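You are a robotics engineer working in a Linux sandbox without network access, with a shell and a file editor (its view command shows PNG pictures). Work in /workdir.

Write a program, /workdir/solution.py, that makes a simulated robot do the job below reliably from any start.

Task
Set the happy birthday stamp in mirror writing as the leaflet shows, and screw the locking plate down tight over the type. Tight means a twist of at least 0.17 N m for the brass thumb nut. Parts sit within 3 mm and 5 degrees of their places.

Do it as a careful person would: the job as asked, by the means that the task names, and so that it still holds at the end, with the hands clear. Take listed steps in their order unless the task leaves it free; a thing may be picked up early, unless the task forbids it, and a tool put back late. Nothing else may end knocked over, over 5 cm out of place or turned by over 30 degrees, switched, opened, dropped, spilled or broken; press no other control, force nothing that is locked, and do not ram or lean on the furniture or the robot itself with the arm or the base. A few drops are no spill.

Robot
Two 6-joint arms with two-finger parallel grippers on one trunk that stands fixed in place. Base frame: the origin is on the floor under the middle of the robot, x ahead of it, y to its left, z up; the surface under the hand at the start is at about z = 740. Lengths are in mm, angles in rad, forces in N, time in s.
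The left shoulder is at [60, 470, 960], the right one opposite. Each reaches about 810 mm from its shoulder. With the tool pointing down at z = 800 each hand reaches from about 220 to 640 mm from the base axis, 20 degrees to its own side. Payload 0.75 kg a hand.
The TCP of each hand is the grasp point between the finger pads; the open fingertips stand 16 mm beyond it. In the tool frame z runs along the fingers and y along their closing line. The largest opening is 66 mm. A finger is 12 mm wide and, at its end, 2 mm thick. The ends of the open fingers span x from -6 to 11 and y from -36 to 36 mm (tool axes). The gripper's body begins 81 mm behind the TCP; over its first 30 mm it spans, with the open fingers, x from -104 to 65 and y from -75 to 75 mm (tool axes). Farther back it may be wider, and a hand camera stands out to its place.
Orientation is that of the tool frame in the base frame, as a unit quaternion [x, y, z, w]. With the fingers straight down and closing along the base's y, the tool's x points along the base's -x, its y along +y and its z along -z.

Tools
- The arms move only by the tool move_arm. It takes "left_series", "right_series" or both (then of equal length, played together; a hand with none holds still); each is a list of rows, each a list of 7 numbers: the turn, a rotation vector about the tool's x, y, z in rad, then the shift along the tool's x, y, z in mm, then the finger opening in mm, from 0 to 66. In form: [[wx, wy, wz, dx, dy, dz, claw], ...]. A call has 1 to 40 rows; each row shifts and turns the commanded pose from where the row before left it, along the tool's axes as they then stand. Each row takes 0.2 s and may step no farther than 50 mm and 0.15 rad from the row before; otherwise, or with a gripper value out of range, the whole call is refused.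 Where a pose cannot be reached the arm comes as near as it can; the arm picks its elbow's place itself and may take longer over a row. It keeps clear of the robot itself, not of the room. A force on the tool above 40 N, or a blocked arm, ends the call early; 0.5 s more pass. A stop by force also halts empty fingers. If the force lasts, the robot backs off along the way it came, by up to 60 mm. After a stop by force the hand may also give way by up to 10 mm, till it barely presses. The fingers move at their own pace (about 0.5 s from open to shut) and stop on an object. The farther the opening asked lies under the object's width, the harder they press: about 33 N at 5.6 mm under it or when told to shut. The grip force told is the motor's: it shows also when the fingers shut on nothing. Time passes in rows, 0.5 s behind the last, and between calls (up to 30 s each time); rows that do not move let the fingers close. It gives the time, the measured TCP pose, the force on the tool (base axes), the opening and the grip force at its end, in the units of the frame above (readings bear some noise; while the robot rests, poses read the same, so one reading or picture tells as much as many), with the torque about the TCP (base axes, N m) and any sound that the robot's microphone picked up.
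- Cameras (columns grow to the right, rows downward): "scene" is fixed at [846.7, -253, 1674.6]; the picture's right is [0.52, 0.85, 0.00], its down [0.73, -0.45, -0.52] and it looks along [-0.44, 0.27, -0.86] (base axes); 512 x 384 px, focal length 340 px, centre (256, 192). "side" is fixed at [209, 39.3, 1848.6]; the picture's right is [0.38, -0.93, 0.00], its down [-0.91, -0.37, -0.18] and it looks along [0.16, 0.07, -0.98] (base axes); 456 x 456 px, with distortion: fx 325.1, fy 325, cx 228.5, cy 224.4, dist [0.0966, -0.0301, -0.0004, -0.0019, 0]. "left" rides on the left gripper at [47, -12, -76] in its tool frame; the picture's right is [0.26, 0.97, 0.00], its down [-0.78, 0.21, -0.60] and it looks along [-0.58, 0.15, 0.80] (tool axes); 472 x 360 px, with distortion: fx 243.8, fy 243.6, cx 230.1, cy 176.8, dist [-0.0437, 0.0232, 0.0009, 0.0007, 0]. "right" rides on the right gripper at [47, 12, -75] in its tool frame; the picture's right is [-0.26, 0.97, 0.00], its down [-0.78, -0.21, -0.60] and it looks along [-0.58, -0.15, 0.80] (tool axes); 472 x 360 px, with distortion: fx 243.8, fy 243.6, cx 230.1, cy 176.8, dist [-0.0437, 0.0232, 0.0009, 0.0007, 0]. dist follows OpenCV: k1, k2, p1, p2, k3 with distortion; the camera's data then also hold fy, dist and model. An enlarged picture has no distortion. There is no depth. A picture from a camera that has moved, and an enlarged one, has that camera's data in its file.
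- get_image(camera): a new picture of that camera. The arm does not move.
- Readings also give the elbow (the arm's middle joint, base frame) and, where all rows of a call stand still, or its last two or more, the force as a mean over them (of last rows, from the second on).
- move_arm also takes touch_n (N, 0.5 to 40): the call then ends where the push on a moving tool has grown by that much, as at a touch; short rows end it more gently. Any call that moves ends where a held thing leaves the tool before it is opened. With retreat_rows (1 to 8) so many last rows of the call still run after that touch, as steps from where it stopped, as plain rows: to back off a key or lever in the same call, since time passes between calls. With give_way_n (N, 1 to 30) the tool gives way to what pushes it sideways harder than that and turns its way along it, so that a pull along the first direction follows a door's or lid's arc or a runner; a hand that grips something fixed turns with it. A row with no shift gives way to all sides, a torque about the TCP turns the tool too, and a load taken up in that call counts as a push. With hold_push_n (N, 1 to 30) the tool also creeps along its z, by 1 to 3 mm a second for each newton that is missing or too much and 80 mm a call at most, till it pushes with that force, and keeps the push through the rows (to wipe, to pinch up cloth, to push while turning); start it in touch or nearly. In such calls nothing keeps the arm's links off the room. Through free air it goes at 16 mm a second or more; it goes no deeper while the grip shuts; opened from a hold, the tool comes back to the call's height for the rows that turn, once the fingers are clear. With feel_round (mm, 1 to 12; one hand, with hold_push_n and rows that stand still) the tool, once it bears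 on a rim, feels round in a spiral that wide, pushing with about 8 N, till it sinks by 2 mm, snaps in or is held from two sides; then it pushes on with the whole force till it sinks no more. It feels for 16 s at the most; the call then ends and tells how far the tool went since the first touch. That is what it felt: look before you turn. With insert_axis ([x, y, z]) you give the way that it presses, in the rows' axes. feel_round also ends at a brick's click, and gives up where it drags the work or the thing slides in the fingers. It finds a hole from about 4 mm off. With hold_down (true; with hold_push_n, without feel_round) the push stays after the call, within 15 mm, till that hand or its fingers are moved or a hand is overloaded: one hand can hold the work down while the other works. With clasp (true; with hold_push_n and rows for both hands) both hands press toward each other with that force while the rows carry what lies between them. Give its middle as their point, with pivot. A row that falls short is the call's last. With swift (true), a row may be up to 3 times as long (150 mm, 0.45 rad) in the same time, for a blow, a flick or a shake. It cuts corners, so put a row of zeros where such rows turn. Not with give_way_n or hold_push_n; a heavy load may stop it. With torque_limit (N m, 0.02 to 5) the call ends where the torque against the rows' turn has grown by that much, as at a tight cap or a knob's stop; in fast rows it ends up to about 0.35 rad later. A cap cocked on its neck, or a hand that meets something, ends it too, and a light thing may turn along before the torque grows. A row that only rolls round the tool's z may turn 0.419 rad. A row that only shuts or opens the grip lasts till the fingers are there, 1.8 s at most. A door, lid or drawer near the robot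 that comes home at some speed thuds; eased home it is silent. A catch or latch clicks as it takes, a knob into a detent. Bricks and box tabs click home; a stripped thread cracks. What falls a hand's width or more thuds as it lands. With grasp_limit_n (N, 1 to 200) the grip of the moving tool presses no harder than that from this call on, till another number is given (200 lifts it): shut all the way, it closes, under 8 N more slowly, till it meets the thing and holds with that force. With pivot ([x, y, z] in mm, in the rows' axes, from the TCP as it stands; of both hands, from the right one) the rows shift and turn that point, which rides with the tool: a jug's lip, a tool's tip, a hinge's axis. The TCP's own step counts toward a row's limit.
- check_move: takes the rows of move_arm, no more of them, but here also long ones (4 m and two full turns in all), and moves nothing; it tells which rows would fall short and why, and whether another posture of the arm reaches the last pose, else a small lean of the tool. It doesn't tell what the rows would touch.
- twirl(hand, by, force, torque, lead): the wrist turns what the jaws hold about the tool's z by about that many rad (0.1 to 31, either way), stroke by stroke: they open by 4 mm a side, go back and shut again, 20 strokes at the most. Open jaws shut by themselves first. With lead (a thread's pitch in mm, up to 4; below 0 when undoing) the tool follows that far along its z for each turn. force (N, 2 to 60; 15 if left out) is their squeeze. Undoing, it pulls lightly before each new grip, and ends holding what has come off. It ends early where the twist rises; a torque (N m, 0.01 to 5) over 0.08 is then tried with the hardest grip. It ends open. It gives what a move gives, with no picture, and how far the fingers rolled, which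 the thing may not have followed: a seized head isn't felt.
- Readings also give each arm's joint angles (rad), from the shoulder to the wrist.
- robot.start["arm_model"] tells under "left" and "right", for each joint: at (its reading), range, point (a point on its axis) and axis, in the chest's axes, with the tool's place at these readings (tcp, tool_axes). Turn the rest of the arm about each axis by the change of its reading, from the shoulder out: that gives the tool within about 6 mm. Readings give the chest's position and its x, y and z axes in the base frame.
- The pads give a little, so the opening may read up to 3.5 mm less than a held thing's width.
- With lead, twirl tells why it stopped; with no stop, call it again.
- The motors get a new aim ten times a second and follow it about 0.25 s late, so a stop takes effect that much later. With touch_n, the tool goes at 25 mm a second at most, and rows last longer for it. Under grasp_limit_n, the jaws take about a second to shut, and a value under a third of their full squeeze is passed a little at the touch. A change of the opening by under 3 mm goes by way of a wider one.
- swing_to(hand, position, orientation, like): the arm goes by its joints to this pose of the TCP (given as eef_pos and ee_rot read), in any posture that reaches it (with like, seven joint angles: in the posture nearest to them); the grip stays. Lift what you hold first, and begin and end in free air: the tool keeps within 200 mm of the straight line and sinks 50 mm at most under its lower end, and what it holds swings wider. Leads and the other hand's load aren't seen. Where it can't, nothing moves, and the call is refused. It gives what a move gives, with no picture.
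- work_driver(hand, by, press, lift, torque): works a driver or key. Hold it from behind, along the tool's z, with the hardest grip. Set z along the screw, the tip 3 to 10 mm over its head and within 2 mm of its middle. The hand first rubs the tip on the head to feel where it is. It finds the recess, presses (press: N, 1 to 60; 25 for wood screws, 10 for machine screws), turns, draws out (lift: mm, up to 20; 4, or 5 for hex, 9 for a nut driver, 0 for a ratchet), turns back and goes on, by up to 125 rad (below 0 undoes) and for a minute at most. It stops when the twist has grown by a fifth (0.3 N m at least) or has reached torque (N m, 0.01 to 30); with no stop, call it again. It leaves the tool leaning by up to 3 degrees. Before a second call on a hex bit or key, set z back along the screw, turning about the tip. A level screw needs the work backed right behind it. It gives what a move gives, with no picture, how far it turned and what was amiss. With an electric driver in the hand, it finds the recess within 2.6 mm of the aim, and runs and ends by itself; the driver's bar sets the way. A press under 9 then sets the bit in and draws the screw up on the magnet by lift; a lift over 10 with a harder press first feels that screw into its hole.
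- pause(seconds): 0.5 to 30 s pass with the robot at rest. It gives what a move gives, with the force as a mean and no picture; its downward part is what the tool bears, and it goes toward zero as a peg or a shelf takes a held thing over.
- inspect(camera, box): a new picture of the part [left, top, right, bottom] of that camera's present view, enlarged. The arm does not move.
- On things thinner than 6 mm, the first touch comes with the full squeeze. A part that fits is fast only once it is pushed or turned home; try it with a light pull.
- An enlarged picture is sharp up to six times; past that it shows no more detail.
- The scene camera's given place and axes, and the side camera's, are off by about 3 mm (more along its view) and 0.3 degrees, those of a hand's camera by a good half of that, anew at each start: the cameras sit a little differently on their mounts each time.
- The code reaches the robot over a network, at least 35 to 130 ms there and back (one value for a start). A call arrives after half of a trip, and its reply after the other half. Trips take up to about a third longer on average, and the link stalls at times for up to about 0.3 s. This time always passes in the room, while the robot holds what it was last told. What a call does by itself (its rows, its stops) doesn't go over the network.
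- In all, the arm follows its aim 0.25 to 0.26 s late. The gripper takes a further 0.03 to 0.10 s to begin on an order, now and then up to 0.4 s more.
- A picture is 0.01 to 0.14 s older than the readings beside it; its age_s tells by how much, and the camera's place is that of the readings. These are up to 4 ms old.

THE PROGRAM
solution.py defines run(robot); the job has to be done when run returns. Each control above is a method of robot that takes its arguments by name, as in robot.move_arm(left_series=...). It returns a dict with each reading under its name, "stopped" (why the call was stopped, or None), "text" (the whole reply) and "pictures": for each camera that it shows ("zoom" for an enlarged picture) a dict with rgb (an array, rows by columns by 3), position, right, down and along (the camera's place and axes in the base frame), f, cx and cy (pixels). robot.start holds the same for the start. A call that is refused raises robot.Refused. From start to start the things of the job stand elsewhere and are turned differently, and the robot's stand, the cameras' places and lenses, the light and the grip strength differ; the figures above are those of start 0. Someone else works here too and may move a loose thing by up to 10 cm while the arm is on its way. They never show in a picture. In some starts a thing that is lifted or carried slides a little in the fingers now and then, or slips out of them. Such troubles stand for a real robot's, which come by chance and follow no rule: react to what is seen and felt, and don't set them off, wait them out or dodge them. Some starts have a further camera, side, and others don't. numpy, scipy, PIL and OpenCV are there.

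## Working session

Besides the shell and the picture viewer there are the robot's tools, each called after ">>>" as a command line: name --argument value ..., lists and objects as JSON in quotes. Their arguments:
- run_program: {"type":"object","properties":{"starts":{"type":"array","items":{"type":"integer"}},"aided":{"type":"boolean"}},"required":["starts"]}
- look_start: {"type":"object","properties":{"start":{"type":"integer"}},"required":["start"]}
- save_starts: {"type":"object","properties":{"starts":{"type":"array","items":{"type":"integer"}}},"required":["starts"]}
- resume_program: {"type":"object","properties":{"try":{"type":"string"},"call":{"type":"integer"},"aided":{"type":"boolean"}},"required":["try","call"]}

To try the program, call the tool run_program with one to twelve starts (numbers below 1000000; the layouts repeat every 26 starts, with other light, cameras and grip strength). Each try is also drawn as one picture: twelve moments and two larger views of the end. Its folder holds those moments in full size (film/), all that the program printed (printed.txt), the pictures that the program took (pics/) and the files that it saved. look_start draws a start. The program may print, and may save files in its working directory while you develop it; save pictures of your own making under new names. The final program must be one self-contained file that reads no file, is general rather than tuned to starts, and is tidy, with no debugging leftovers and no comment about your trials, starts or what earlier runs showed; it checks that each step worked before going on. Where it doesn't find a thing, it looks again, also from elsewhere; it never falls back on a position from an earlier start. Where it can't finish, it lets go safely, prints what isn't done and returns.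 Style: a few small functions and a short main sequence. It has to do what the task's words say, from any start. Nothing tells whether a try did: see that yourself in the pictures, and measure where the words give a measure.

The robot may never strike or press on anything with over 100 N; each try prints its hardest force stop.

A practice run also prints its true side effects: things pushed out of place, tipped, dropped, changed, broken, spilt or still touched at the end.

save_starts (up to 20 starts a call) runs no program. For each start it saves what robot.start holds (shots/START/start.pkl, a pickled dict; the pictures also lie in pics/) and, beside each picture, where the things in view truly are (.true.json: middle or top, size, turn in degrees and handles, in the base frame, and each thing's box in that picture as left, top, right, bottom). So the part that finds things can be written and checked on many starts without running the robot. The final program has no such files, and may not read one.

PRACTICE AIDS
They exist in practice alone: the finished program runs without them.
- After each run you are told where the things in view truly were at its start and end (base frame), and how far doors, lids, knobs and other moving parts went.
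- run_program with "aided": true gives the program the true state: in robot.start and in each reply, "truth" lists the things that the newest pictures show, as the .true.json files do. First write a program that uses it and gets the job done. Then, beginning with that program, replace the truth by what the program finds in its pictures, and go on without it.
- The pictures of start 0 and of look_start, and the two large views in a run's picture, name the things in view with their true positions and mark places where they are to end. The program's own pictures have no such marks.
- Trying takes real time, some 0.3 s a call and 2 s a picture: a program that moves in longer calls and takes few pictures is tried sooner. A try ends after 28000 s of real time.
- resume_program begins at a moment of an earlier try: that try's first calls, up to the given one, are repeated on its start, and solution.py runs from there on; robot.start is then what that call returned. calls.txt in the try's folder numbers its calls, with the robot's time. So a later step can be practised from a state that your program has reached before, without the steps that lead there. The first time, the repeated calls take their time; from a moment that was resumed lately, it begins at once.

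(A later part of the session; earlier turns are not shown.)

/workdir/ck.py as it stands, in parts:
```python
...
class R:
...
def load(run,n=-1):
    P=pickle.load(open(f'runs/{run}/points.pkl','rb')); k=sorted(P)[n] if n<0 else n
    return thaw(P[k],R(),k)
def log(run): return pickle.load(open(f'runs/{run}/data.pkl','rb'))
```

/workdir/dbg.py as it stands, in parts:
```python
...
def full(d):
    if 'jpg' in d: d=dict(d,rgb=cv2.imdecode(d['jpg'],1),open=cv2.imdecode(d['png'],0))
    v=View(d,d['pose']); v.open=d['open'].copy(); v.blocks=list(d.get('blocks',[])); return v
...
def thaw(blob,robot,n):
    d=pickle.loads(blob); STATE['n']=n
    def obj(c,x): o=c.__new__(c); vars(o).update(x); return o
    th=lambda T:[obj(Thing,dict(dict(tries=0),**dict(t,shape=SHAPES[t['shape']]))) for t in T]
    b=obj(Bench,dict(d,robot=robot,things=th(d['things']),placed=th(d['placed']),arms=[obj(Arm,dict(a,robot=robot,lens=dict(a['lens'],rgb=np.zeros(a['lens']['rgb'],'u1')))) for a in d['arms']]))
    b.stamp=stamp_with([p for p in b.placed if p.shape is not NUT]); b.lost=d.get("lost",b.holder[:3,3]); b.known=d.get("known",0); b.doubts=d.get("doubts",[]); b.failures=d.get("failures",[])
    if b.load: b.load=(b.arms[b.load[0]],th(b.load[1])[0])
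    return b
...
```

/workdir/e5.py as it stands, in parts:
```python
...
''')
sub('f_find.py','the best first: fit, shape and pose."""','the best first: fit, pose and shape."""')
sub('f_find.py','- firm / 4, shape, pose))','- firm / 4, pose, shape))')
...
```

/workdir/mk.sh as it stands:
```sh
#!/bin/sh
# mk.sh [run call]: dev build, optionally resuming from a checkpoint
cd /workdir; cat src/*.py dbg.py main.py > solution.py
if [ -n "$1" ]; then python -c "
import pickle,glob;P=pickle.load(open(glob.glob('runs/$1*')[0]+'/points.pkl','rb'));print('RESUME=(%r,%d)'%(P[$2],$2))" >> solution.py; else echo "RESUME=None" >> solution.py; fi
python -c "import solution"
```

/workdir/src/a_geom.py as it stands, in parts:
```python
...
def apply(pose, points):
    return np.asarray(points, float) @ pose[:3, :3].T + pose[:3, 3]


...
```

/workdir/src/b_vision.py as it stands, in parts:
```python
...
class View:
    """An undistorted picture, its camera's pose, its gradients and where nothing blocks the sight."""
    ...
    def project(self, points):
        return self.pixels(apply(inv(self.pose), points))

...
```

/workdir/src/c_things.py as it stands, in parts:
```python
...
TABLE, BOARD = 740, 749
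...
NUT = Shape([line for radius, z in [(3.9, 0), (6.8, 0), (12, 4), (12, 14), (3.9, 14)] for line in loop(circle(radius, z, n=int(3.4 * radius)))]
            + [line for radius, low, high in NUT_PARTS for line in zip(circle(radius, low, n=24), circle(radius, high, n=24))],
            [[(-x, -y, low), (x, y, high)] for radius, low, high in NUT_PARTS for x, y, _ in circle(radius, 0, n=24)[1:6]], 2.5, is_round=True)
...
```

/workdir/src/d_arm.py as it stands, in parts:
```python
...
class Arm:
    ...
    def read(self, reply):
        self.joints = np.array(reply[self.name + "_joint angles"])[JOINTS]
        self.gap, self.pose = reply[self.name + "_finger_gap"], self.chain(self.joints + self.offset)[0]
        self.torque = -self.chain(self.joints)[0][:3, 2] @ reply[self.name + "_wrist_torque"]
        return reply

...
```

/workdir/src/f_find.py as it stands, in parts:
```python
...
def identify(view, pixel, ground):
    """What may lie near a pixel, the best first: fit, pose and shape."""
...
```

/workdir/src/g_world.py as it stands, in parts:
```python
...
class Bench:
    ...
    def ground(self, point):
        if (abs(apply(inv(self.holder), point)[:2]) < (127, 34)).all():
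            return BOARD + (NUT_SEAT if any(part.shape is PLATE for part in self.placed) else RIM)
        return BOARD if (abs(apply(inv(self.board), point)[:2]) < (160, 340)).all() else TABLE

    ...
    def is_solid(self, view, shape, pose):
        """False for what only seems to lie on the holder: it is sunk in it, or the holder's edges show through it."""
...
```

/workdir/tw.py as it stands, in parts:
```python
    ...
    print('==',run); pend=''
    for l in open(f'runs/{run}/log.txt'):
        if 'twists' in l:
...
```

```bash
cd /workdir; sed -n 230,430p src/i_skills.py; cat src/j_main.py
```

```text
            return offset
        relocate(bench)
    return None


def press_in(bench, goal, offset, entry, depth, radius, sway=0.0):
    """Lowers the load, now at `offset` from its goal, to the height `entry` and works it `depth` down from there."""
    arm, load = bench.load
    foot = (arm.pose @ load.pose)[:3, 3]
    arm.wiggle_down(foot, apply(bench.holder @ goal, entry * Z) - foot, -offset[5] * (load.shape is not NUT), depth, radius, sway)


def insert(bench, goal):
    """Lowers the held type into its pocket, steering by the hand's camera. True if it is in."""
    arm, entry, pressed, inside = bench.load[0], RIM - FLOOR, 0, 0
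    aside = 3 * np.sign([goal[0, 3] - t.pose[0, 3] for t in bench.placed if norm(t.pose[:3, 3] - goal[:3, 3]) < 20]).sum()
    offset = arrive(bench, goal, HOVER + 2, 1.2, aside)
    for _ in range(12):
        if offset is None:
            return False
        if offset[2] < 3.5 and norm(offset[:2]) < 2.2:
            if offset[2] < 1.8 or inside:
                return True
            press_in(bench, goal, offset, offset[2], 4, 1.2)
            inside += 1
        elif offset[2] > entry + 7 or norm(offset[:2]) > 4.5 or pressed % 2:
            if offset[2] < entry + 3:
                arm.line(over(bench, goal, entry + 14, aside / 2))
            arm.line(over(bench, goal, entry + 3.5, aside / 3))
            pressed += pressed % 2
        else:
            press_in(bench, goal, offset, entry, 5, 2.4 + 0.2 * pressed, 0.004 * pressed)
            pressed += 1
        offset = sight(bench, goal, 1.6)
    return False


def line_up(bench, goal, height):
    """Steers the load by the wrist till the shoulder alone would sink it to `height` over its goal. Gives its offset."""
    arm, load = bench.load
    for k in range(8):
        offset = sight(bench, goal, 1.1)
        if offset is None:
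            return None
        foot = (arm.pose @ load.pose)[:3, 3]
        miss = apply(bench.holder @ goal, height * Z) - foot
        change = arm.trim(foot, miss, -offset[5], -miss[2]) * [0, 0, 0, 1, 1, 1]
        step = arm.rates(foot) @ change
        say("  line", step[:3] @ bench.holder[:3, :3], step[5] * 1000)
        if (abs(np.r_[step[:3] @ bench.holder[:3, :2], step[5]]) < np.array([0.9, 0.5, 0.006]) * (1 + k / 6)).all():
            break
        arm.nudge(change)
    return offset


def lay_plate(bench, goal):
    """Lowers the held plate over the types and studs; lifts it and begins anew where it sticks. True if it is down."""
    arm, load = bench.load
    offset, gate = arrive(bench, goal, PLATE_HOVER, 1.1), TYPE_TOP - 2 - goal[2, 3]
    for _ in range(6):
        if offset is None:
            return False
        lowering = np.eye(6)[1] / -arm.rates((arm.pose @ load.pose)[:3, 3])[2, 1]
        arm.follow([arm.solutions(over(bench, goal, gate)[None])[0][0] - 10 * lowering], pace=15)
        arm.nudge(np.zeros(6))
        offset = line_up(bench, goal, gate)
        if offset is None:
            return False
        ease, stuck = arm.aim - arm.joints, 0
        arm.nudge(lowering * (offset[2] - gate + 2), 5)
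        offset = sight(bench, goal, 1.1)
        while offset is not None and offset[2] > 2.5 and stuck < (3 if norm(offset[:2]) < 3.5 else 1):
            height, through = offset[2], offset[2] + goal[2, 3] < STUD_TOP - 4
            press_in(bench, goal, offset, height, height + 2 if through else 6, 1.3 + 0.4 * stuck, 0.006 + 0.002 * stuck)
            arm.relax(ease)
            offset = sight(bench, goal, 1.1)
            stuck = stuck + 1 if offset is not None and offset[2] > height - 2 else 0
        if offset is None or offset[2] < 4.5:
            return offset is not None
        arm.line(shift(0, 0, gate + 22 - offset[2]) @ arm.pose)
        offset = sight(bench, goal, 1.1, True)
    return False


def start_nut(bench, goal):
    """Puts the held nut on a stud. True if it has slipped over the stud's end."""
    arm, pressed = bench.load[0], 0
    offset = arrive(bench, goal, 25, 1.3)
    for _ in range(12):
        if offset is None:
            return False
        if offset[2] < -3.5 and norm(offset[:2]) < 4.5:
            return True
        if offset[2] > 7 or norm(offset[:2]) > 4 or pressed % 2:
            if offset[2] < 3:
                arm.line(shift(0, 0, 14) @ arm.pose)
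            arm.line(over(bench, goal, 4))
            pressed += pressed % 2
        else:
            press_in(bench, goal, offset, 0, 5, 1.8 + 0.2 * pressed)
            pressed += 1
        offset = sight(bench, goal, 1.3)
    return False


# ---------------------------------------------------------------- screwing

def see_nut(bench, arm, x, height):
    """Looks at the nut on the stud at `x`, expected at a height. Gives its pose, or None if it is not there."""
    stud = bench.holder @ shift(x, 0, height)
    view = arm.look(stud[:3, 3], 1.2)
    score, nut = refit(NUT, view, stud, 9, (3, 3, 3, 0.02, 0.02, 0.01))
    view.cover(NUT, nut, 1)
    tracked = track_holder(bench, view, stud[:3, 3], turn=9)
    note("nut", view, [(NUT, nut), (bench.stamp, bench.holder)], score)
    say("  nut", score, deg(inv(bench.holder) @ nut), deg(inv(arm.pose) @ nut)[:3])
    if score < 0.3 or tracked and norm((nut - bench.holder @ shift(x, 0, 0))[:2, 3]) > 7:
        return None
    return nut


def centre_on_nut(bench, arm, x, height):
    """Brings the open fingers round the nut, just clear of the plate. Gives the nut's height, or None if it is not seen."""
    for _ in range(4):
        nut = see_nut(bench, arm, x, height)
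        if nut is not None:
            height, tip = np.clip((inv(bench.holder) @ nut)[2, 3], NUT_SEAT, STUD_TOP), apply(arm.pose, 12 * Z)
            miss = apply(nut, 7 * Z) - tip
            if norm(miss[:2]) < 4 and -3 < miss[2] < 1.8 + np.clip(height - NUT_SEAT - 1.5, 0, 3):
                arm.nudge(arm.trim(tip, miss * (norm(miss[:2]) > 1.2), 0, -miss[2] * (miss[2] < -1.5)))
                return height
        point = apply(bench.holder, (x, 0, height + 7)) if nut is None else tip + miss
        tool = frame(rot(np.cross(arm.pose[:3, 2], -Z)) @ arm.pose[:3, :3], point) @ shift(0, 0, -12)
        arm.line(shift(0, 0, 18) @ arm.pose, 46)
        arm.line(shift(0, 0, 18) @ tool)
        if nut is not None:
            settle(arm, tool, 40)
    return None


def run_down(bench, arm, x):
    """Spins the nut down its stud, nearly a turn at a stroke, until it meets the plate. False if there is no nut."""
    height, met = STUD_TOP - 7, 0
    arm.roll(2.75, 0.4, 0, torque_limit=0.08)
    for _ in range(20):
        arm.roll(-2.75, 0.4, 40)
        height = centre_on_nut(bench, arm, x, height)
        if height is None:
            return False
        stopped = arm.roll(2.75, 0.4 if height > NUT_SEAT + 3 else 0.145, 0, torque_limit=0.07)["stopped"]
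        met = met + 1 if stopped else 0
        say("  stroke", arm.rolled(), arm.gap, arm.torque)
        if met and height < NUT_SEAT + 1.5 * met:
            return True
    raise GaveUp("a nut does not run down its stud")


def grip_stud(bench, arm, x, upright):
    """Takes hold of a stud or the nut on it; if `upright`, with the tool vertical and its slim side toward the other stud."""
    pose, grasps = shift(x, 0, NUT_SEAT + (0.8 if upright else 2)), GRASPS[NUT]
    for _ in range(3):
        costs, tools = rate(bench, bench.relief(), NUT, bench.holder @ pose, 8)
        costs = costs[bench.arms.index(arm)] + (10 * grasps.final + 100 * np.sign(x) * grasps.poses[:, 0, 0] if upright else 0)
        k = np.argmin(costs)
        if not np.isfinite(costs[k]):
            raise GaveUp("a stud is out of reach")
        bench.fly(arm, backed(tools[k]), 66)
        if track_holder(bench, arm.look(apply(bench.holder, pose[:3, 3]), 1.1), tools[k][:3, 3], True, 6):
            settle(arm, bench.holder @ pose @ grasps.poses[k], 42)
            arm.grip(0)
            say("  stud", arm.name, arm.gap, arm.rolled(), k)
            if arm.gap > (20 if upright else 3):
                return
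            let_go(arm, 20)
        elif not any(other.gap < 30 for other in bench.arms):
            relocate(bench)
    raise GaveUp("a stud could not be gripped")


def tighten(bench, arm, x, start):
    """Turns a nut on, from a fresh grip at each stroke, until its twist stops the hand. True if it gave no more."""
    for stroke in range(14):
        arm.roll(start, 0.4, 40)
        if centre_on_nut(bench, arm, x, NUT_SEAT) is None:
            raise GaveUp("a nut is not to be seen on its stud")
        arm.grip(0)
        begin, gap = arm.rolled(), arm.gap
        reply = arm.roll(start + STROKE, 0.1, 0, torque_limit=TWIST)
        say("  twist", arm.name, stroke, gap, arm.gap, arm.rolled() - begin, reply[arm.name + "_wrist_torque"][2], bool(reply["stopped"]))
        if reply["stopped"]:
            return stroke == 0 and gap > 20 and arm.rolled() - begin < 0.45
    return False


# ---------------------------------------------------------------- the job

def get_bearings(bench):
    """Finds holder, plate, board and leaflet, and calibrates both arms."""
    robot, arms, middle = bench.robot, bench.arms, np.array([490.0, 20, BOARD])
    for arm in arms:
        arm.resync()
        arm.go_home()
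    for _ in range(3):
        close, wide = fixed_views(robot, middle, 480), fixed_views(robot, middle + 130 * X, 900)
        holder = seek(arms, close, "holder", HOLDER, middle - 30 * X, np.arange(0, 360, 2.5), 160)
        plate = seek(arms, close, "plate", PLATE, middle + (95, 0, 8), np.arange(0, 180, 2.5), 160)
        board = level(seek(arms, wide, "board", WORK_BOARD, middle, np.arange(-12, 13), 140), BOARD)
        leaflet = seek(arms, wide, "leaflet", LEAFLET, apply(board, 200 * X), np.arange(-25, 26), 90, spin(-Y * rad(60)))
        bench.holder = calibrate(arms, level(holder, BOARD))
        if bench.holder is not None:
            error = shift(*(bench.holder - holder)[:2, 3], 0)
            bench.board, bench.battens, bench.leaflet = error @ board, error @ level(plate, BOARD + 8), error @ leaflet
            bench.things, bench.lost = [Thing(PLATE, bench.battens, "plate")], bench.holder[:3, 3]
            say("cal", deg(bench.holder), STATE["resid"].std(0), len(STATE["resid"]))
            return
    raise GaveUp("the hands do not see the holder clearly")


def survey(bench):
    """Looks over the whole table for types and nuts."""
    for point in bench.tiles():
        bench.visit(point)
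    bench.clear_doubts()
    say("survey", len(bench.things), *[f"{t.name}{t.middle().round().astype(int).tolist()}{np.degrees(np.arccos(t.pose[2, 2])):.0f}" for t in bench.things])


def find(bench, name, goal):
    """The loose part of that name, else a type that is unread or misread; but first whatever lies on the holder or is missing."""
    def candidates():
        names, wanted = [t.name for t in bench.things + bench.placed], sum(LEAFLET_STEPS, [])
        return ([t for t in bench.things if t.shape is not PLATE and bench.ground(t.middle()) > BOARD]
                or [t for t in bench.things if t.name == name]
                or [t for t in bench.things if t.shape is TYPE and name in STROKES and names.count(t.name) > wanted.count(t.name)])

    if name == "plate" and not any(thing.shape is PLATE for thing in bench.things):
        bench.things.append(Thing(PLATE, bench.locate(PLATE, frame(bench.battens[:3, :3], bench.lost), name), name))
    bench.look_round(lambda: bench.count() >= bench.known and candidates())
    bench.known = bench.count()
    if not candidates():
        raise GaveUp(f"no {name} is to be seen")
    shoulder = min((arm.shoulder for arm in bench.arms), key=lambda shoulder: norm(shoulder - goal))
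    return min(candidates(), key=lambda t: norm(t.middle() - shoulder) + 1000 * (t.name not in (name, None)) * (t.tries + t.pose[2, 2]))


def fetch(bench, name, goals):
    """Gets a part into a hand that can bring it to one of the goals (in the holder's frame). Gives that goal."""
    for _ in range(18):
        thing = find(bench, name, apply(bench.holder, goals[0][:3, 3]))
        bench.lost, thing.tries = thing.middle(), thing.tries + 1
        move = pick(bench, thing, [bench.holder @ goal for goal in goals if thing.name == name])
        if move and move[1]:
            return inv(bench.holder) @ move[0]
        if move:
            put_down(bench, move[0])
    raise GaveUp(f"the {name} could not be taken")


def set_aside(bench):
    """Lifts the load off the holder and puts it down on a free place."""
    arm, load = bench.load
    arm.line(shift(0, 0, HOVER) @ arm.pose)
    upright = standing(load.shape, rot(Z * heading(arm.pose @ load.pose)), free_spots(bench, bench.relief())[0])
    put_down(bench, bench.origin if load.shape is PLATE else upright)


def sits(bench, view, part):
    """Whether a picture shows a part in its place in the holder."""
    place = bench.holder @ part.pose
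    score, seen = refit(part.shape, view, place, 3, (3, 3, 3, 0.03, 0.03, 0.03))
    sure, name, turned = read_glyph(view, seen) if part.shape is TYPE else (0, None, seen)
    offset = untwist(inv(place) @ (turned if sure > 0.62 else seen))
    say("SET", part.name, score, deg(inv(place) @ seen), sure, name)
    clear = name == part.name if sure > 0.62 else score > (0.5 if part.shape is PLATE else 0.35)
    return clear and norm(offset[:3]) < 3.3 and norm(offset[3:]) < 0.08


def is_seated(bench, arm, part):
    """Checks that a part which the hand has just let go of is in its place; looks from farther off if in doubt."""
    point = apply(bench.holder, part.middle())
    view = arm.look(point, 1.2)
    view.blocks = [(bench.holder @ part.pose, part.shape.boxes)]
    track_holder(bench, view, point)
    view.blocks = [(bench.holder, bench.stamp.boxes)]
    note("set", view, [(part.shape, bench.holder @ part.pose)])
    return sits(bench, view, part) or sits(bench, view_holder(bench, part.pose[0, 3]), part)


def mount(bench, name, goals, lower, seat):
    """Brings a part over one of its goals and `lower`s it there. True if it ends in its place, at the height `seat`."""
    checkpoint(bench)
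    goal = fetch(bench, name, goals)
    arm, load = bench.load
    if lower(bench, goal):
        part, bench.load = Thing(load.shape, shift(*goal[:2, 3], seat), name), None
        let_go(arm, 5.5)
        if is_seated(bench, arm, part):
            bench.place(bench.placed + [part])
            return True
    elif bench.load:
        set_aside(bench)
    return False


def turned(pose, count):
    return [pose @ spin(Z * 2 * np.pi * k / count) for k in range(count)]


def proofread(bench):
    """Strikes off the types that do not stand in their pockets. True if there are none."""
    doubtful = [part for part in bench.placed if part.shape is TYPE]
    for slant, x in itertools.product((0, 20), (-36, 36)):
        near = [part for part in doubtful if abs(part.pose[0, 3] - x) < 40]
        if near:
            view = view_holder(bench, x, slant)
            doubtful = [part for part in doubtful if part not in near or not sits(bench, view, part)]
    bench.place([part for part in bench.placed if part not in doubtful])
    bench.lost = apply(bench.holder, doubtful[0].middle()) if doubtful else bench.lost
    return not doubtful


def set_types(bench):
    """Fills the pockets in the leaflet's order, each step from the middle outward, until all types stand right."""
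    pockets = iter(POCKETS)
    order = [pair for step in LEAFLET_STEPS for pair in sorted(zip(step, pockets), key=lambda pair: abs(pair[1][0]))]
    for _ in range(40):
        empty = [(name, pocket) for name, pocket in order if all(norm(part.pose[:2, 3] - pocket) > 1 for part in bench.placed)]
        if empty:
            name, pocket = empty[0]
            seated = mount(bench, name, turned(shift(*pocket, FLOOR), 2 if name in SYMMETRIC else 1), insert, FLOOR)
            if not seated and bench.ground(bench.lost) > BOARD:
                proofread(bench)
        elif proofread(bench):
            return
    raise GaveUp("not all types stand in their pockets")


def studs(bench):
    """Each arm with the stud on its side."""
    return list(zip(bench.arms, sorted(STUDS, key=lambda x: apply(bench.holder, x * X)[1])))


def draw_near(bench):
    """Slides each end of the holder toward the robot until the hand on that side can stand upright over its stud."""
    for arm, x in studs(bench) * 3:
        span = (apply(bench.holder, x * X) - arm.shoulder)[:2]
        if norm(span) > 586:
            bench.park(arm)
            grip_stud(bench, arm, x, False)
            arm.line(shift(np.sqrt(578 ** 2 - span[1] ** 2) - span[0], 0, 0) @ arm.pose, pace=8)
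            pivot = bench.holder @ shift(-x, 0, 0)
            stud = apply(inv(pivot) @ arm.pose, 12 * Z)
            bench.holder = pivot @ spin(Z * np.arctan(stud[1] / stud[0])) @ shift(x, 0, 0)
            let_go(arm, 15)
            stud = apply(bench.holder, x * X)
            if not track_holder(bench, arm.look(stud, 1.1), stud, True, 6):
                relocate(bench)


def has_nut(bench, x):
    view = view_holder(bench, x)
    view.blocks, stud = [], bench.holder @ shift(x, 0, NUT_SEAT + 5)
    score, nut = refit(NUT, view, stud, 5, (3, 3, 5, 0.02, 0.02, 0.01))
    say("has nut", score, deg(inv(stud) @ nut))
    return score > 0.35 and norm((nut - stud)[:2, 3]) < 5


def screw_on(bench, x):
    """Gets a nut onto the stud at `x` and runs it down to the plate."""
    for attempt in range(6):
        draw_near(bench)
        checkpoint(bench)
        if attempt and has_nut(bench, x):
            arm = next(arm for arm, stud in studs(bench) if stud == x)
            bench.park(arm)
            grip_stud(bench, arm, x, True)
        elif start_nut(bench, fetch(bench, "nut", turned(shift(x, 0, STUD_TOP), 12))):
            arm, bench.load = bench.load[0], None
        else:
            if bench.load:
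                set_aside(bench)
            continue
        done = run_down(bench, arm, x)
        let_go(arm, 5.5)
        if done:
            return bench.place(bench.placed + [Thing(NUT, shift(x, 0, NUT_SEAT), "nut")])
    raise GaveUp("a nut would not go onto its stud")


def cover(bench):
    """Lays the plate over the types, which are checked again whenever it had to be put back."""
    for _ in range(5):
        draw_near(bench)
        if mount(bench, "plate", turned(shift(0, 0, PLATE_SEAT + 3.5), 2), lay_plate, PLATE_SEAT):
            return
        if any(thing.shape is PLATE and bench.ground(thing.middle()) <= BOARD for thing in bench.things):
            set_types(bench)
    raise GaveUp("the plate would not go over the types")


def lock(bench):
    """Tightens the nuts by turns, each while the other hand holds the other, until neither gives any more."""
    draw_near(bench)
    checkpoint(bench)
    for arm, x in studs(bench):
        grip_stud(bench, arm, x, True)
    starts, firm = {arm: np.clip(arm.rolled() - STROKE / 2, -2.8, 2.8 - STROKE) for arm in bench.arms}, 0
    for arm, x in studs(bench) * 8:
        firm = firm + 1 if tighten(bench, arm, x, starts[arm]) else 0
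        if firm == 4:
            probe(bench, starts)
            return
    raise GaveUp("the nuts are not sure to be tight")


def withdraw(bench):
    """Puts down what is held, opens the hands and takes them away from the work."""
    with contextlib.suppress(GaveUp):
        if bench.load:
            set_aside(bench)
    busy = [arm for arm in bench.arms if not arm.parked]
    for arm in busy:
        arm.grip(min(66, arm.gap + 18))
    for arm in busy:
        arm.line(backed(arm.pose))
    bench.park()
```

```bash
cd /workdir; cat dbg.py main.py e8.py an51.py ck.py lg.sh sh.py lint.py; nproc
```

```text
import pickle, time
np.set_printoptions(precision=2,suppress=True,linewidth=200)
def draw(view,items,s=1):
    im=cv2.resize((255*(view.rgb[...,::-1]/255.)**.75*(.6+.4*view.open[...,None])).astype("u1"),None,fx=s,fy=s,interpolation=cv2.INTER_CUBIC)
    for (shape,pose),col in zip(items,[(0,255,0),(255,0,255),(255,255,0)]*20):
        if pose is None: continue
        for u in shape.seen(view,pose)[1]:
            if abs(u).max()<3000: cv2.circle(im,tuple(int(x) for x in np.round(((u+.5)*s-.5)*8)),7,col,-1,cv2.LINE_AA,3)
    return im
def deg(M):
    x=untwist(M); return np.r_[x[:3],np.degrees(x[3:])]
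def lite(v): return dict(jpg=cv2.imencode('.jpg',v.rgb,[cv2.IMWRITE_JPEG_QUALITY,97])[1],f=v.focal,cx=v.centre[0],cy=v.centre[1],pose=v.pose,png=cv2.imencode('.png',v.open)[1],blocks=list(v.blocks))
def full(d):
    if 'jpg' in d: d=dict(d,rgb=cv2.imdecode(d['jpg'],1),open=cv2.imdecode(d['png'],0))
    v=View(d,d['pose']); v.open=d['open'].copy(); v.blocks=list(d.get('blocks',[])); return v
LOG=[]; STATE={}; TEXT=[]
SHAPES=dict(TYPE=TYPE,NUT=NUT,HOLDER=HOLDER,PLATE=PLATE,WORK_BOARD=WORK_BOARD,LEAFLET=LEAFLET); SNAME={v:k for k,v in SHAPES.items()}
def note(tag,view,items,*more):
    LOG.append((tag,lite(view),[(SNAME.get(s) or (s.points.astype('f4'),s.ways.astype('f2'),s.signed,s.boxes),p) for s,p in items],*more))
def say(*a):
    TEXT.append(f"[{len(LOG)} t{STATE.get('t',0):.0f} c{STATE.get('n',0)}] "+" ".join(f"{x:.2f}" if isinstance(x,(float,np.floating)) else str(x) for x in a))
class Spy:
    def __init__(s,r): s.r=r; s.start=r.start; s.Refused=r.Refused
    def __getattr__(s,n):
        def f(**k):
            STATE['n']=STATE.get('n',0)+1; x=getattr(s.r,n)(**k); STATE['t']=x.get('t',STATE.get('t',0)); STATE['last']=x
            odd=[l for l in x['text'].split('\n') if l.split(':')[0] not in x and 'icture' not in l and 'pics' not in l]
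            if odd: say('TEXT',n,' | '.join(odd)[:400])
            return x
        return f
POINTS={}
def checkpoint(b):
    th=lambda T:[dict(vars(t),shape=SNAME[t.shape]) for t in T]
    d=dict(vars(b),robot=None,stamp=None,arms=[dict(vars(a),robot=None,lens=dict(a.lens,rgb=a.lens['rgb'].shape)) for a in b.arms],things=th(b.things),placed=th(b.placed),load=b.load and (b.arms.index(b.load[0]),th(b.load[1:])))
    POINTS[STATE['n']]=pickle.dumps(d); say("CHECKPOINT",STATE['n'])
def thaw(blob,robot,n):
    d=pickle.loads(blob); STATE['n']=n
    def obj(c,x): o=c.__new__(c); vars(o).update(x); return o
    th=lambda T:[obj(Thing,dict(dict(tries=0),**dict(t,shape=SHAPES[t['shape']]))) for t in T]
    b=obj(Bench,dict(d,robot=robot,things=th(d['things']),placed=th(d['placed']),arms=[obj(Arm,dict(a,robot=robot,lens=dict(a['lens'],rgb=np.zeros(a['lens']['rgb'],'u1')))) for a in d['arms']]))
    b.stamp=stamp_with([p for p in b.placed if p.shape is not NUT]); b.lost=d.get("lost",b.holder[:3,3]); b.known=d.get("known",0); b.doubts=d.get("doubts",[]); b.failures=d.get("failures",[])
    if b.load: b.load=(b.arms[b.load[0]],th(b.load[1])[0])
    return b
def dev(f):
    def run(robot):
        import traceback
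        try: f(Spy(robot))
        except Exception: TEXT.append(traceback.format_exc()); print(TEXT[-1][-260:])
        open('log.txt','w').write("\n".join(TEXT)+"\n"); pickle.dump(LOG,open('data.pkl','wb')); pickle.dump(POINTS,open('points.pkl','wb')); print("cpu",round(time.process_time()),"t",STATE.get('t'))
    return run
def shp(n):
    if isinstance(n,str): return SHAPES[n]
    o=Shape.__new__(Shape); o.outline=np.zeros(0,int); o.points,o.ways,o.signed,o.boxes=n[0].astype(float),n[1].astype(float),n[2],n[3]; o.corners=np.concatenate([corners_of(b) for b in o.boxes]); o.middle=(o.corners.min(0)+o.corners.max(0))/2; return o
def probe(bench,starts):
    for arm,x in studs(bench):
        arm.roll(starts[arm],0.4,40); centre_on_nut(bench,arm,x,NUT_SEAT); arm.grip(0); T=[]
        for k in range(7):
            arm.roll(arm.rolled()+0.03,0.06,0); T.append(round(arm.torque*100))
        say("  probe",arm.name,T)
@dev
def run(robot):
    bench=thaw(RESUME[0],robot,RESUME[1]) if RESUME else Bench(robot)
    try:
        if not RESUME: get_bearings(bench); survey(bench)
        if not any(p.shape is PLATE for p in bench.placed):
            set_types(bench)
            cover(bench)
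        for x in STUDS:
            if not any(p.shape is NUT and p.pose[0,3]==x for p in bench.placed): screw_on(bench,x)
        lock(bench)
        print("DONE")
    except GaveUp as why:
        say("GAVEUP",why); print("GAVEUP",why)
    withdraw(bench)
from ed import *
cut('src/f_find.py','def cross_check(','    return best(found)\n','''def cross_check(shape, pose, view, witness, ground):
    """Shifts a thing along its line of sight, but not into the `ground`, till a second picture agrees. Gives fit and pose.

    The thing is turned alike in both pictures, but as the cameras' places are not exact, each may show it a little aside.
    """
    ray = view.pose[:3, 3] - apply(pose, shape.middle)
    poses = [shift(*ray / ray[2] * up) @ pose for up in range(-24, 41, 2)]
    poses = [pose for pose in poses if all(corner[2] > ground(corner) - 7 for corner in apply(pose, shape.corners))]
    found = []
    for other in search(shape, witness, poses, 8, 3, 2):
        pair = [None, fit(shape, witness, other, (2, 2, 2, 0.05, 0.05, 0.05), (4, 3, 2))[1]]
        for i, picture, firm in ((0, view, 0.02), (1, witness, 0.01)):
            start = (search(shape, picture, [pair[1 - i]], 8, 3, 1) or [other])[0]
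            pair[i] = fit(shape, picture, start, (1.5, 1.5, 1.5, firm, firm, firm), (3, 2))[1]
        scores = [likeness(shape, *seen) for seen in zip((view, witness), pair)]
        middles = [apply(pose, shape.middle) for pose in pair]
        rays = np.c_[view.pose[:3, 3] - middles[0], middles[1] - witness.pose[:3, 3]]
        way = np.linalg.lstsq(rays, middles[1] - middles[0], rcond=None)[0][0]
        found.append(((min(scores) + np.mean(scores)) / 2, shift(*rays[:, 0] * way) @ pair[0]))
''')
from ck import *
b=load('035_start5',93); L=log('035_start5')
v,w=full(L[36][1]),full(L[37][1])
pt=np.array([503,333,768.]); pix=v.project(pt); point=v.on_level(pix,759)
s,p,h=identify(v,pix,b.ground(point))[0]
mid=apply(p,h.middle); ax=np.cross(Z,p[:3,2]); ax/=norm(ax)
print(deg(p))
for d in range(-12,28,4):
    q=shift(*mid)@spin(ax*rad(d))@shift(*-mid)@p; out=[]
    for u in (v,w):
        r=best((likeness(h,u,f),f) for f in [fit(h,u,c,(3,3,3,.03,.03,.03))[1] for c in [q]+search(h,u,[q],16,3,1)])
        out+=[round(r[0],2),round(support(h,u,r[1]),2),apply(r[1],h.middle).round(1),np.degrees(np.arccos(r[1][2,2])).round()]
    print(d,*out)
from solution import *
import glob
class R:
    class Refused(Exception): pass
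def load(run,n=-1):
    P=pickle.load(open(f'runs/{run}/points.pkl','rb')); k=sorted(P)[n] if n<0 else n
    return thaw(P[k],R(),k)
def log(run): return pickle.load(open(f'runs/{run}/data.pkl','rb'))
#!/bin/sh
# compact log: lg.sh 029_start0
grep -v "settle\|CHECK" runs/$1/log.txt | sed -E 's/ +/ /g; s/np.float32//; s/(\.[0-9])[0-9]+/\1/g; s/\[ /[/g' | awk '
{ i=index($0,"] "); head=substr($0,1,i); rest=substr($0,i+2);
  if (rest ~ /^held/) { split(rest,a," "); pend=" held " a[2]; if (a[2]<0.5 || rest ~ /\[[^]]*[ \[]-?[2-9][0-9]*\.[0-9]/) pend=" " rest; if (ph!="") print ph; ph=head pend; next }
  if (rest ~ /^holder/) { split(rest,a," "); p=" h " a[2]; if (a[2]<0.4 || rest ~ /\[-?[3-9]\.|\[[^ ]* -?[3-9]\.|\[-?[1-9][0-9]\.|\[[^ ]* -?[1-9][0-9]\./) p=" " rest; if (ph=="") ph=head; ph=ph p; next }
  if (ph!="" && (rest ~ /^load/ || rest ~ /^nut/)) { print ph " " rest; ph=""; next }
  if (ph!="") { print ph; ph="" }
  print }' | cut -c1-170
import sys,glob; sys.path.insert(0,'/workdir')
from solution import *
from mont import mont
L=pickle.load(open('runs/'+sys.argv[1]+'/data.pkl','rb'))
ims=[]
for i in sys.argv[2:]:
    l=L[int(i)]; im=draw(full(l[1]),[(shp(n),p) for n,p in l[2]],1); cv2.putText(im,f'{i} {l[0]}',(4,16),0,.55,(0,0,255),2); ims.append(im)
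mont(ims,'v/a.png',3 if len(ims)<7 else 4,1.3 if len(ims)<7 else 1)
import ast,builtins,sys
t=ast.parse(open('solution.py').read()); names=set(dir(builtins))
for n in ast.walk(t):
    if isinstance(n,(ast.FunctionDef,ast.ClassDef)): names.add(n.name)
    elif isinstance(n,ast.Name) and isinstance(n.ctx,ast.Store): names.add(n.id)
    elif isinstance(n,ast.arg): names.add(n.arg)
    elif isinstance(n,ast.alias): names.add((n.asname or n.name).split('.')[0])
    elif isinstance(n,ast.ExceptHandler) and n.name: names.add(n.name)
print('undefined',{n.id for n in ast.walk(t) if isinstance(n,ast.Name) and n.id not in names})
2
```

```bash
cd /workdir; cat an52.py; for r in 032_start10 032_start6 035_start8 035_start4 035_start5; do echo == $r; grep -n "witness\|doubt\|look round" runs/$r/log.txt | cut -c1-150 | head -40; done
```

```text
from ck import *
import sys
def tint(v,pts):
    u=v.project(pts); k=v.clear(u)
    if k.sum()<5: return None
    c=np.log(sample(cv2.blur(v.rgb,(3,3)),u[k][:,None])[:,0]+6.)
    return np.median(np.c_[c[:,1]-c[:,2],c[:,0]-c[:,1],c[:,1]],0)
side=np.array([(x,y,z) for x in (-4,0,4) for y in (-4,0,4) for z in range(6,28,3)],float)
top=np.array([(x,y,17) for x in range(-120,121,8) for y in (-2,2)]+[(x,y,17) for x in (-120,-105,-90,90,105,120) for y in (-17,17)],float)
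for run in sorted(glob.glob('runs/03[25]_start*')):
    L=log(run[5:]); H=[];T=[];U=[]
    for l in L:
        if l[0]=='examine' or l[0]=='observe': continue
        it=l[2]
        if l[0]=='set' and it[0][0]=='TYPE':
            v=full(l[1]); 
            if not v.blocks: continue
            hp,boxes=v.blocks[0]
            for b in boxes[3:]: v.hide(apply(hp,corners_of(b)))
            v2=full(l[1]); t=tint(v2,apply(it[0][1],side))
            v.cover(TYPE,it[0][1],2)
            h=tint(v,apply(hp,top))
            if h is not None and t is not None: H.append(h); U.append(t-h)
        if l[0]=='hover' and it[0][0]=='TYPE' and abs(it[0][1][2,2])<0.8 and l[3]>0.45:
            t=tint(full(l[1]),apply(it[0][1],side)); T.append(t)
    if H: print(run[5:],'holder',np.median(H,0),'sd',np.std(H,0),'type-holder',np.median(U,0),'min',np.min(U,0)[0].round(2),'lying',np.array([t[0] for t in T if t is not None]))
== 032_start10
7:[36 t205 c84] doubt [ 483. -365.  747.]
8:[36 t216 c89]   witness 0.60 N47 0.61 N47 0.33 N12 0.29 N8 0.22 T179 0.20 T179 [ 483. -366.  759.]
== 032_start6
6:[36 t219 c83] doubt [542. 116. 752.]
7:[36 t224 c87]   witness 0.75 N2 0.51 N178 [540. 117. 759.]
163:[92 t533 c258] look round visit
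171:[94 t560 c270] look round visit
179:[96 t585 c282] look round visit
== 035_start8
7:[36 t231 c85] doubt [681. 147. 765.]
8:[36 t240 c89]   witness [685. 144. 759.]
106:[73 t425 c184] look round visit
107:[74 t431 c186] look round visit
108:[75 t438 c188] look round visit
109:[76 t444 c190] look round visit
110:[77 t452 c192] look round visit
111:[78 t459 c194] look round visit
112:[79 t471 c196] look round comb
113:[79 t479 c200]   witness [407. 102. 759.]
114:[79 t479 c200]   witness 0.17 T92 [437. 102. 759.]
115:[79 t479 c200]   witness 0.17 N89 [466. 103. 759.]
116:[79 t479 c200]   witness 0.12 T98 [496. 103. 759.]
117:[79 t479 c200]   witness [408.  73. 759.]
118:[79 t479 c200]   witness 0.10 T89 [437.  73. 759.]
119:[79 t479 c200]   witness [467.  73. 759.]
120:[79 t479 c200]   witness [496.  73. 759.]
121:[79 t479 c200]   witness [408.  43. 759.]
122:[79 t479 c200]   witness 0.30 T92 0.18 T100 0.28 T6 0.28 T6 0.22 T99 [437.  43. 759.]
123:[79 t479 c200]   witness 0.23 T98 0.17 T82 0.19 T92 0.16 T70 0.18 T137 0.21 T22 [467.  44. 759.]
124:[79 t479 c200]   witness [496.  44. 759.]
125:[79 t479 c200]   witness [408.  14. 759.]
126:[79 t479 c200]   witness 0.29 T92 0.19 T4 [438.  14. 759.]
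127:[79 t479 c200]   witness 0.23 T98 0.27 T26 0.14 T89 0.21 T5 0.18 T164 [467.  14. 759.]
128:[79 t479 c200]   witness [496.  14. 759.]
129:[79 t479 c200]   witness [408. -16. 759.]
130:[79 t479 c200]   witness 0.35 T91 0.27 T20 0.22 T156 0.18 N123 0.24 T156 0.16 N71 [438. -15. 759.]
131:[79 t479 c200]   witness [497. -15. 759.]
132:[81 t520 c205]   witness [408. -24. 759.]
133:[81 t520 c205]   witness 0.47 T165 0.14 T89 0.31 T9 0.30 T134 0.32 T90 0.27 T158 [437. -24. 759.]
134:[81 t520 c205]   witness [496. -23. 759.]
135:[81 t520 c205]   witness [408. -53. 759.]
136:[81 t520 c205]   witness 0.46 T171 0.48 T173 0.17 T94 0.34 T90 0.27 N91 0.32 T138 [437. -53. 759.]
137:[81 t520 c205]   witness [496. -53. 759.]
138:[81 t520 c205]   witness [408. -83. 759.]
139:[81 t520 c205]   witness 0.26 T93 0.21 T90 0.30 T3 0.30 T3 0.14 T95 [438. -82. 759.]
140:[81 t520 c205]   witness [496. -82. 759.]
141:[81 t520 c205]   witness [ 408. -112.  759.]
142:[81 t520 c205]   witness 0.14 T176 0.12 T88 0.18 N89 [ 438. -112.  759.]
143:[81 t520 c205]   witness [ 467. -112.  759.]
== 035_start4
307:[143 t819 c412] look round visit
513:[211 t1307 c646] look round visit
514:[212 t1310 c648] look round visit
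515:[213 t1316 c650] look round visit
516:[214 t1322 c652] look round visit
517:[215 t1333 c654] look round visit
518:[216 t1343 c656] look round visit
519:[217 t1350 c658] look round comb
520:[217 t1362 c662]   witness [436. 129. 759.]
521:[217 t1362 c662]   witness [464. 135. 759.]
522:[217 t1362 c662]   witness [493. 141. 759.]
523:[217 t1362 c662]   witness [522. 146. 759.]
524:[217 t1362 c662]   witness [441. 100. 759.]
525:[217 t1362 c662]   witness [470. 106. 759.]
526:[217 t1362 c662]   witness 0.45 N2 0.40 N177 [499. 112. 759.]
527:[217 t1362 c662]   witness [528. 117. 759.]
528:[217 t1362 c662]   witness [447.  71. 759.]
529:[217 t1362 c662]   witness [534.  88. 759.]
530:[217 t1362 c662]   witness [452.  42. 759.]
531:[217 t1362 c662]   witness [539.  59. 759.]
532:[217 t1362 c662]   witness [458.  13. 759.]
533:[217 t1362 c662]   witness [545.  30. 759.]
535:[219 t1404 c669]   witness [461.   8. 759.]
536:[219 t1404 c669]   witness [548.  25. 759.]
537:[219 t1404 c669]   witness [467. -21. 759.]
538:[219 t1404 c669]   witness [554.  -4. 759.]
539:[219 t1404 c669]   witness [472. -50. 759.]
540:[219 t1404 c669]   witness [560. -33. 759.]
541:[219 t1404 c669]   witness [478. -79. 759.]
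542:[219 t1404 c669]   witness [507. -73. 759.]
543:[219 t1404 c669]   witness [536. -68. 759.]
544:[219 t1404 c669]   witness [565. -62. 759.]
545:[219 t1404 c669]   witness [ 484. -108.  759.]
546:[219 t1404 c669]   witness [ 513. -102.  759.]
547:[219 t1404 c669]   witness [571. -91. 759.]
== 035_start5
9:[36 t249 c89] doubt [503. 333. 768.]
10:[36 t256 c93]   witness 0.20 T157 0.20 T98 0.26 T178 0.23 T90 0.20 T53 0.19 T3 [503. 333. 759.]
267:[131 t781 c363] look round visit
268:[132 t785 c365] look round comb
269:[132 t796 c370]   witness [362. 104. 759.]
270:[132 t796 c370]   witness 0.20 T161 0.24 N89 0.20 N92 [392. 104. 759.]
271:[132 t796 c370]   witness 0.22 N91 0.07 T167 [421. 105. 759.]
272:[132 t796 c370]   witness [451. 105. 759.]
273:[132 t796 c370]   witness [363.  75. 759.]
274:[132 t796 c370]   witness 0.10 T175 0.14 T175 0.20 T162 0.16 T89 0.19 N92 [392.  75. 759.]
275:[132 t796 c370]   witness [422.  75. 759.]
276:[132 t796 c370]   witness [451.  75. 759.]
277:[132 t796 c370]   witness [363.  45. 759.]
278:[132 t796 c370]   witness 0.27 T98 0.33 T5 0.19 T95 0.28 T98 0.35 T7 [392.  46. 759.]
279:[132 t796 c370]   witness [451.  46. 759.]
280:[132 t796 c370]   witness [363.  16. 759.]
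281:[132 t796 c370]   witness 0.23 T90 0.39 T95 0.19 T99 0.30 T8 [393.  16. 759.]
282:[132 t796 c370]   witness [451.  17. 759.]
283:[132 t796 c370]   witness [363. -14. 759.]
284:[132 t796 c370]   witness 0.24 T163 0.20 T151 0.31 T139 0.17 T90 0.21 T18 0.18 N91 [393. -13. 759.]
285:[132 t796 c370]   witness [452. -13. 759.]
287:[134 t838 c377]   witness [363. -23. 759.]
288:[134 t838 c377]   witness [451. -22. 759.]
289:[134 t838 c377]   witness [363. -52. 759.]
290:[134 t838 c377]   witness [451. -52. 759.]
291:[134 t838 c377]   witness [363. -82. 759.]
292:[134 t838 c377]   witness [451. -81. 759.]
293:[134 t838 c377]   witness [ 363. -111.  759.]
294:[134 t838 c377]   witness [ 393. -111.  759.]
295:[134 t838 c377]   witness [ 422. -111.  759.]
296:[134 t838 c377]   witness [ 452. -111.  759.]
297:[134 t838 c377]   witness [ 364. -141.  759.]
298:[134 t838 c377]   witness [ 393. -141.  759.]
299:[134 t838 c377]   witness [ 422. -140.  759.]
300:[134 t838 c377]   witness [ 452. -140.  759.]
303:[138 t876 c380] look round visit
304:[139 t881 c382] look round comb
306:[139 t888 c388]   witness [362. 104. 759.]
307:[139 t888 c388]   witness 0.19 T165 0.05 T159 0.08 T163 0.20 N89 0.25 N91 [392. 104. 759.]
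308:[139 t888 c388]   witness 0.22 N90 0.22 N90 [421. 105. 759.]
```

```bash
cd /workdir; cp src/f_find.py /tmp/f_old.py; python - <<'E'
s=open('e8.py').read().replace("'src/f_find.py'","'f_find.py'")
open('e8.py','w').write(s)
E
python e8.py; tail -25 src/f_find.py; ./mk.sh
cat > an53.py <<'E'
from ck import *
import re,sys
src=open('/tmp/f_old.py').read(); ns=dict(globals()); exec(src[src.index('def cross_check'):],ns); old=ns['cross_check']
for run in sys.argv[1:]:
    L=log(run); P=pickle.load(open(f'runs/{run}/points.pkl','rb'))
    n=0
    for line in open(f'runs/{run}/log.txt'):
        m=re.match(r'\[(\d+) t\d+ c(\d+)\]   witness(.*)\[(.*)\]',line)
        if not m or not m[3].strip(): continue
        n+=1
        if n>22: break
        i,c=int(m[1]),int(m[2]); pt=np.array(m[4].split(),float)
        ks=[k for k in sorted(P) if k<=c] or [min(P)]
        b=thaw(P[ks[-1]],R(),0)
        v,w=full(L[i][1]),full(L[i+1][1])
        u=View(dict(rgb=v.rgb,f=v.focal,cx=v.centre[0],cy=v.centre[1]),v.pose); u.blocks=v.blocks; v=u
        if v.blocks: b.holder=v.blocks[0][0]
        pix=v.project(pt)
        found=[(s,p,h) for s,p,h in identify(v,pix,b.ground(pt))[:6] if s>.25]
        out=[]
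        for f in (old,cross_check):
            r=[(*f(h,p,v,w,b.ground),h) for _,p,h in found]
            r=sorted([x for x in r if x[0]],key=lambda x:-x[0])[:3]
            out.append(' '.join(f"{s:.2f}{'N' if h is NUT else 'T'}{np.degrees(np.arccos(p[2,2])):.0f}{'' if b.is_solid(v,h,p) else 'x'}" for s,p,h in r))
        print(run[-7:],i,pt.astype(int)[:2],'H' if b.ground(pt)>BOARD else '-', f'{out[0]:36s}|',out[1],apply(r[0][1],r[0][2].middle).round() if r else '',flush=True)
E
(python an53.py 032_start10 032_start6 035_start8 > o1.txt 2>&1 &  python an53.py 035_start4 035_start5 > o2.txt 2>&1; wait); cat o1.txt o2.txt; grep -l witness runs/03[2-5]*/log.txt
```

```text
        if best(found)[0] > 0.52 and firm < 0.1:
            break
    return sorted(found, key=lambda f: -f[0])


def cross_check(shape, pose, view, witness, ground):
    """Shifts a thing along its line of sight, but not into the `ground`, till a second picture agrees. Gives fit and pose.

    The thing is turned alike in both pictures, but as the cameras' places are not exact, each may show it a little aside.
    """
    ray = view.pose[:3, 3] - apply(pose, shape.middle)
    poses = [shift(*ray / ray[2] * up) @ pose for up in range(-24, 41, 2)]
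    poses = [pose for pose in poses if all(corner[2] > ground(corner) - 7 for corner in apply(pose, shape.corners))]
    found = []
    for other in search(shape, witness, poses, 8, 3, 2):
        pair = [None, fit(shape, witness, other, (2, 2, 2, 0.05, 0.05, 0.05), (4, 3, 2))[1]]
        for i, picture, firm in ((0, view, 0.02), (1, witness, 0.01)):
            start = (search(shape, picture, [pair[1 - i]], 8, 3, 1) or [other])[0]
            pair[i] = fit(shape, picture, start, (1.5, 1.5, 1.5, firm, firm, firm), (3, 2))[1]
        scores = [likeness(shape, *seen) for seen in zip((view, witness), pair)]
        middles = [apply(pose, shape.middle) for pose in pair]
        rays = np.c_[view.pose[:3, 3] - middles[0], middles[1] - witness.pose[:3, 3]]
        way = np.linalg.lstsq(rays, middles[1] - middles[0], rcond=None)[0][0]
        found.append(((min(scores) + np.mean(scores)) / 2, shift(*rays[:, 0] * way) @ pair[0]))
    return best(found)
start10 36 [ 483 -366] - 0.59N47 0.57N47 0.31N9              | 0.59N46 0.56N47 0.34N11 [ 482. -365.  751.]
_start6 36 [540 117] - 0.73N2 0.51N178                     | 0.73N2 0.52N179 [538. 120. 755.]
_start8 79 [437 102] H 0.18T92x                            | 0.23T91x [435. 100. 758.]
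_start8 79 [466 103] H 0.17N89x                            | 0.25N90x [454.  95. 764.]
_start8 79 [496 103] -                                     |  
_start8 79 [437  73] H 0.11T89x                            | 0.24T90x [433.  55. 758.]
_start8 79 [437  43] H 0.30T92x 0.28T2x 0.27T8x            | 0.47T91x 0.33T2x 0.32T3x [433.  25. 760.]
_start8 79 [467  44] H 0.22T22x 0.20T77x 0.20T97x          | 0.33T81x 0.28T27x 0.25T2x [465.  37. 788.]
_start8 79 [438  14] H 0.30T92x 0.14T1x                    | 0.47T91x 0.20T4x [433.  25. 760.]
_start8 79 [467  14] H 0.21T98x 0.19T1x 0.18T21x           | 0.24T90x 0.22T23x 0.20T4x [468.  17. 760.]
_start8 79 [438 -15] H 0.31T18x 0.27T91x 0.27T156x         | 0.32T20 0.30T155x 0.27T157 [436.  -4. 779.]
_start8 81 [437 -24] H 0.49T169x 0.36T2x 0.34T158x         | 0.45T161 0.45T158 0.44T90x [435. -45. 783.]
_start8 81 [437 -53] H 0.48T171 0.46T172 0.36T89x          | 0.56T160x 0.50T173 0.40T88x [436. -74. 785.]
_start8 81 [438 -82] H 0.32T3x 0.20T96 0.20T95             | 0.32T2 0.31T89x 0.20T96 [436. -78. 806.]
_start8 81 [ 438 -112] H 0.23T93 0.08T88x                    | 0.23T89 0.19T89x [436. -93. 792.]
_start8 81 [ 438 -141] H 0.19T160x 0.17N93 0.14T166          | 0.19T160x 0.18T159x 0.17N92x [ 438. -135.  783.]
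_start8 81 [ 467 -141] H 0.17N93x 0.09T164x                  | 0.21T160x 0.19N91x [ 455. -133.  774.]
_start8 92 [416 -25] - 0.39T93 0.33T1 0.33T1               | 0.36T176 0.34T1 0.32T0 [419. -42. 784.]
_start8 96 [412  -9] - 0.30T4 0.30T174 0.25T2              | 0.43T91 0.34T2 0.33T0 [412.  -7. 757.]
_start8 98 [401  23] - 0.37T91 0.31T96 0.28T92             | 0.58T165 0.46T172 0.39T170 [406.  21. 752.]
_start8 102 [411  70] - 0.10N89 0.05T167                    | 0.23N88 0.06T168 [412.  65. 764.]
_start8 104 [386  81] - 0.25T176 0.21T98 0.21T170           | 0.28T178 0.25N89 0.22T91 [388.  82. 754.]
_start8 108 [404  15] - 0.37T91 0.30T96 0.30T96             | 0.60T156 0.38T171 0.38T170 [407.   9. 749.]
_start8 110 [417  83] H 0.22T176 0.18T91 0.18T4             | 0.22N87 0.20T175 0.19N89 [406.  73. 756.]
_start4 217 [499 112] H 0.54N2 0.34N178                     | 0.68N2 0.43N179 [506. 117. 782.]
_start5 36 [503 333] - 0.34T49 0.27T178 0.21T98            | 0.64T48 0.45T157 0.40T98 [501. 333. 754.]
_start5 132 [392 104] H 0.24N89 0.22N91x 0.21T167           | 0.22N91x 0.22N89 0.20T161x [406.  97. 769.]
_start5 132 [421 105] H 0.17N91x 0.08T167                   | 0.23N91x 0.12T160 [406.  98. 768.]
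_start5 132 [392  75] H 0.22N91x 0.18N89 0.18T162x          | 0.33T179x 0.30T176x 0.23N91x [387.  59. 815.]
_start5 132 [392  46] H 0.36T7 0.35T7 0.30T94x              | 0.44T89x 0.36T3 0.36T90x [389.  42. 760.]
_start5 132 [393  16] H 0.43T95x 0.39T92x 0.33T5x           | 0.43T90x 0.39T90x 0.38T2x [386.  28. 763.]
_start5 132 [393 -13] H 0.20T2x                             | 0.25T3x [389. -25. 770.]
_start5 139 [392 104] H 0.22N90x 0.19T165 0.06T161x         | 0.25N89x 0.20T168x 0.20T161x [406.  96. 770.]
_start5 139 [421 105] H 0.23N89x 0.07T166x                  | 0.24N89x 0.12T161x [406.  97. 772.]
_start5 139 [392  75] H 0.27N91 0.23T96x 0.20T88x           | 0.37T178x 0.36T179x 0.24T93x [387.  59. 812.]
_start5 139 [392  46] H 0.32T5x 0.31T3x 0.28T93x            | 0.39T3x 0.39T3x 0.37T91x [387.  28. 777.]
_start5 139 [393 -13] H 0.39T162x 0.33T130x 0.27T158        | 0.37T158x 0.36T159 0.35N91x [389.  -2. 787.]
_start5 145 [421 105] H 0.27N94 0.24N94                     | 0.26N92 0.24N92 [420. 117. 770.]
_start5 145 [451 105] - 0.13T157                            | 0.21T162 [434.  84. 801.]
_start5 145 [392  75] H 0.40T1 0.32T95x 0.24T92x            | 0.44T89x 0.35T90x 0.33T2 [398.  63. 760.]
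_start5 145 [422  75] H 0.42T1 0.42T1 0.39T2x               | 0.66T0x 0.66T0x 0.43T2 [435.  71. 776.]
_start5 145 [451  75] - 0.56T1x 0.49T1 0.36T2               | 0.66T0x 0.66T0x 0.43T2 [435.  71. 776.]
_start5 145 [392  46] H 0.31T94x 0.30T4 0.26T5              | 0.53T91x 0.46T96x 0.36T90x [398.  48. 761.]
_start5 145 [451  46] - 0.37T2x 0.36T3x 0.35T1x             | 0.41T0x 0.40T0x 0.32T1x [434.  55. 776.]
_start5 145 [393 -13] H 0.34T1x 0.24T1x 0.17T4x             | 0.36T2x 0.28T1x 0.16T3 [400. -21. 775.]
_start5 147 [ 422 -111] H 0.21N89                             | 0.25N89 [ 413. -111.  774.]
_start5 147 [ 393 -140] H 0.14T167                            | 0.17T161 [ 402. -115.  788.]
runs/032_start10/log.txt
runs/032_start13/log.txt
runs/032_start14/log.txt
runs/032_start17/log.txt
runs/032_start2/log.txt
runs/032_start4/log.txt
runs/032_start6/log.txt
runs/032_start7/log.txt
runs/032_start8/log.txt
runs/035_start11/log.txt
runs/035_start13/log.txt
runs/035_start2/log.txt
runs/035_start4/log.txt
runs/035_start5/log.txt
runs/035_start8/log.txt
```

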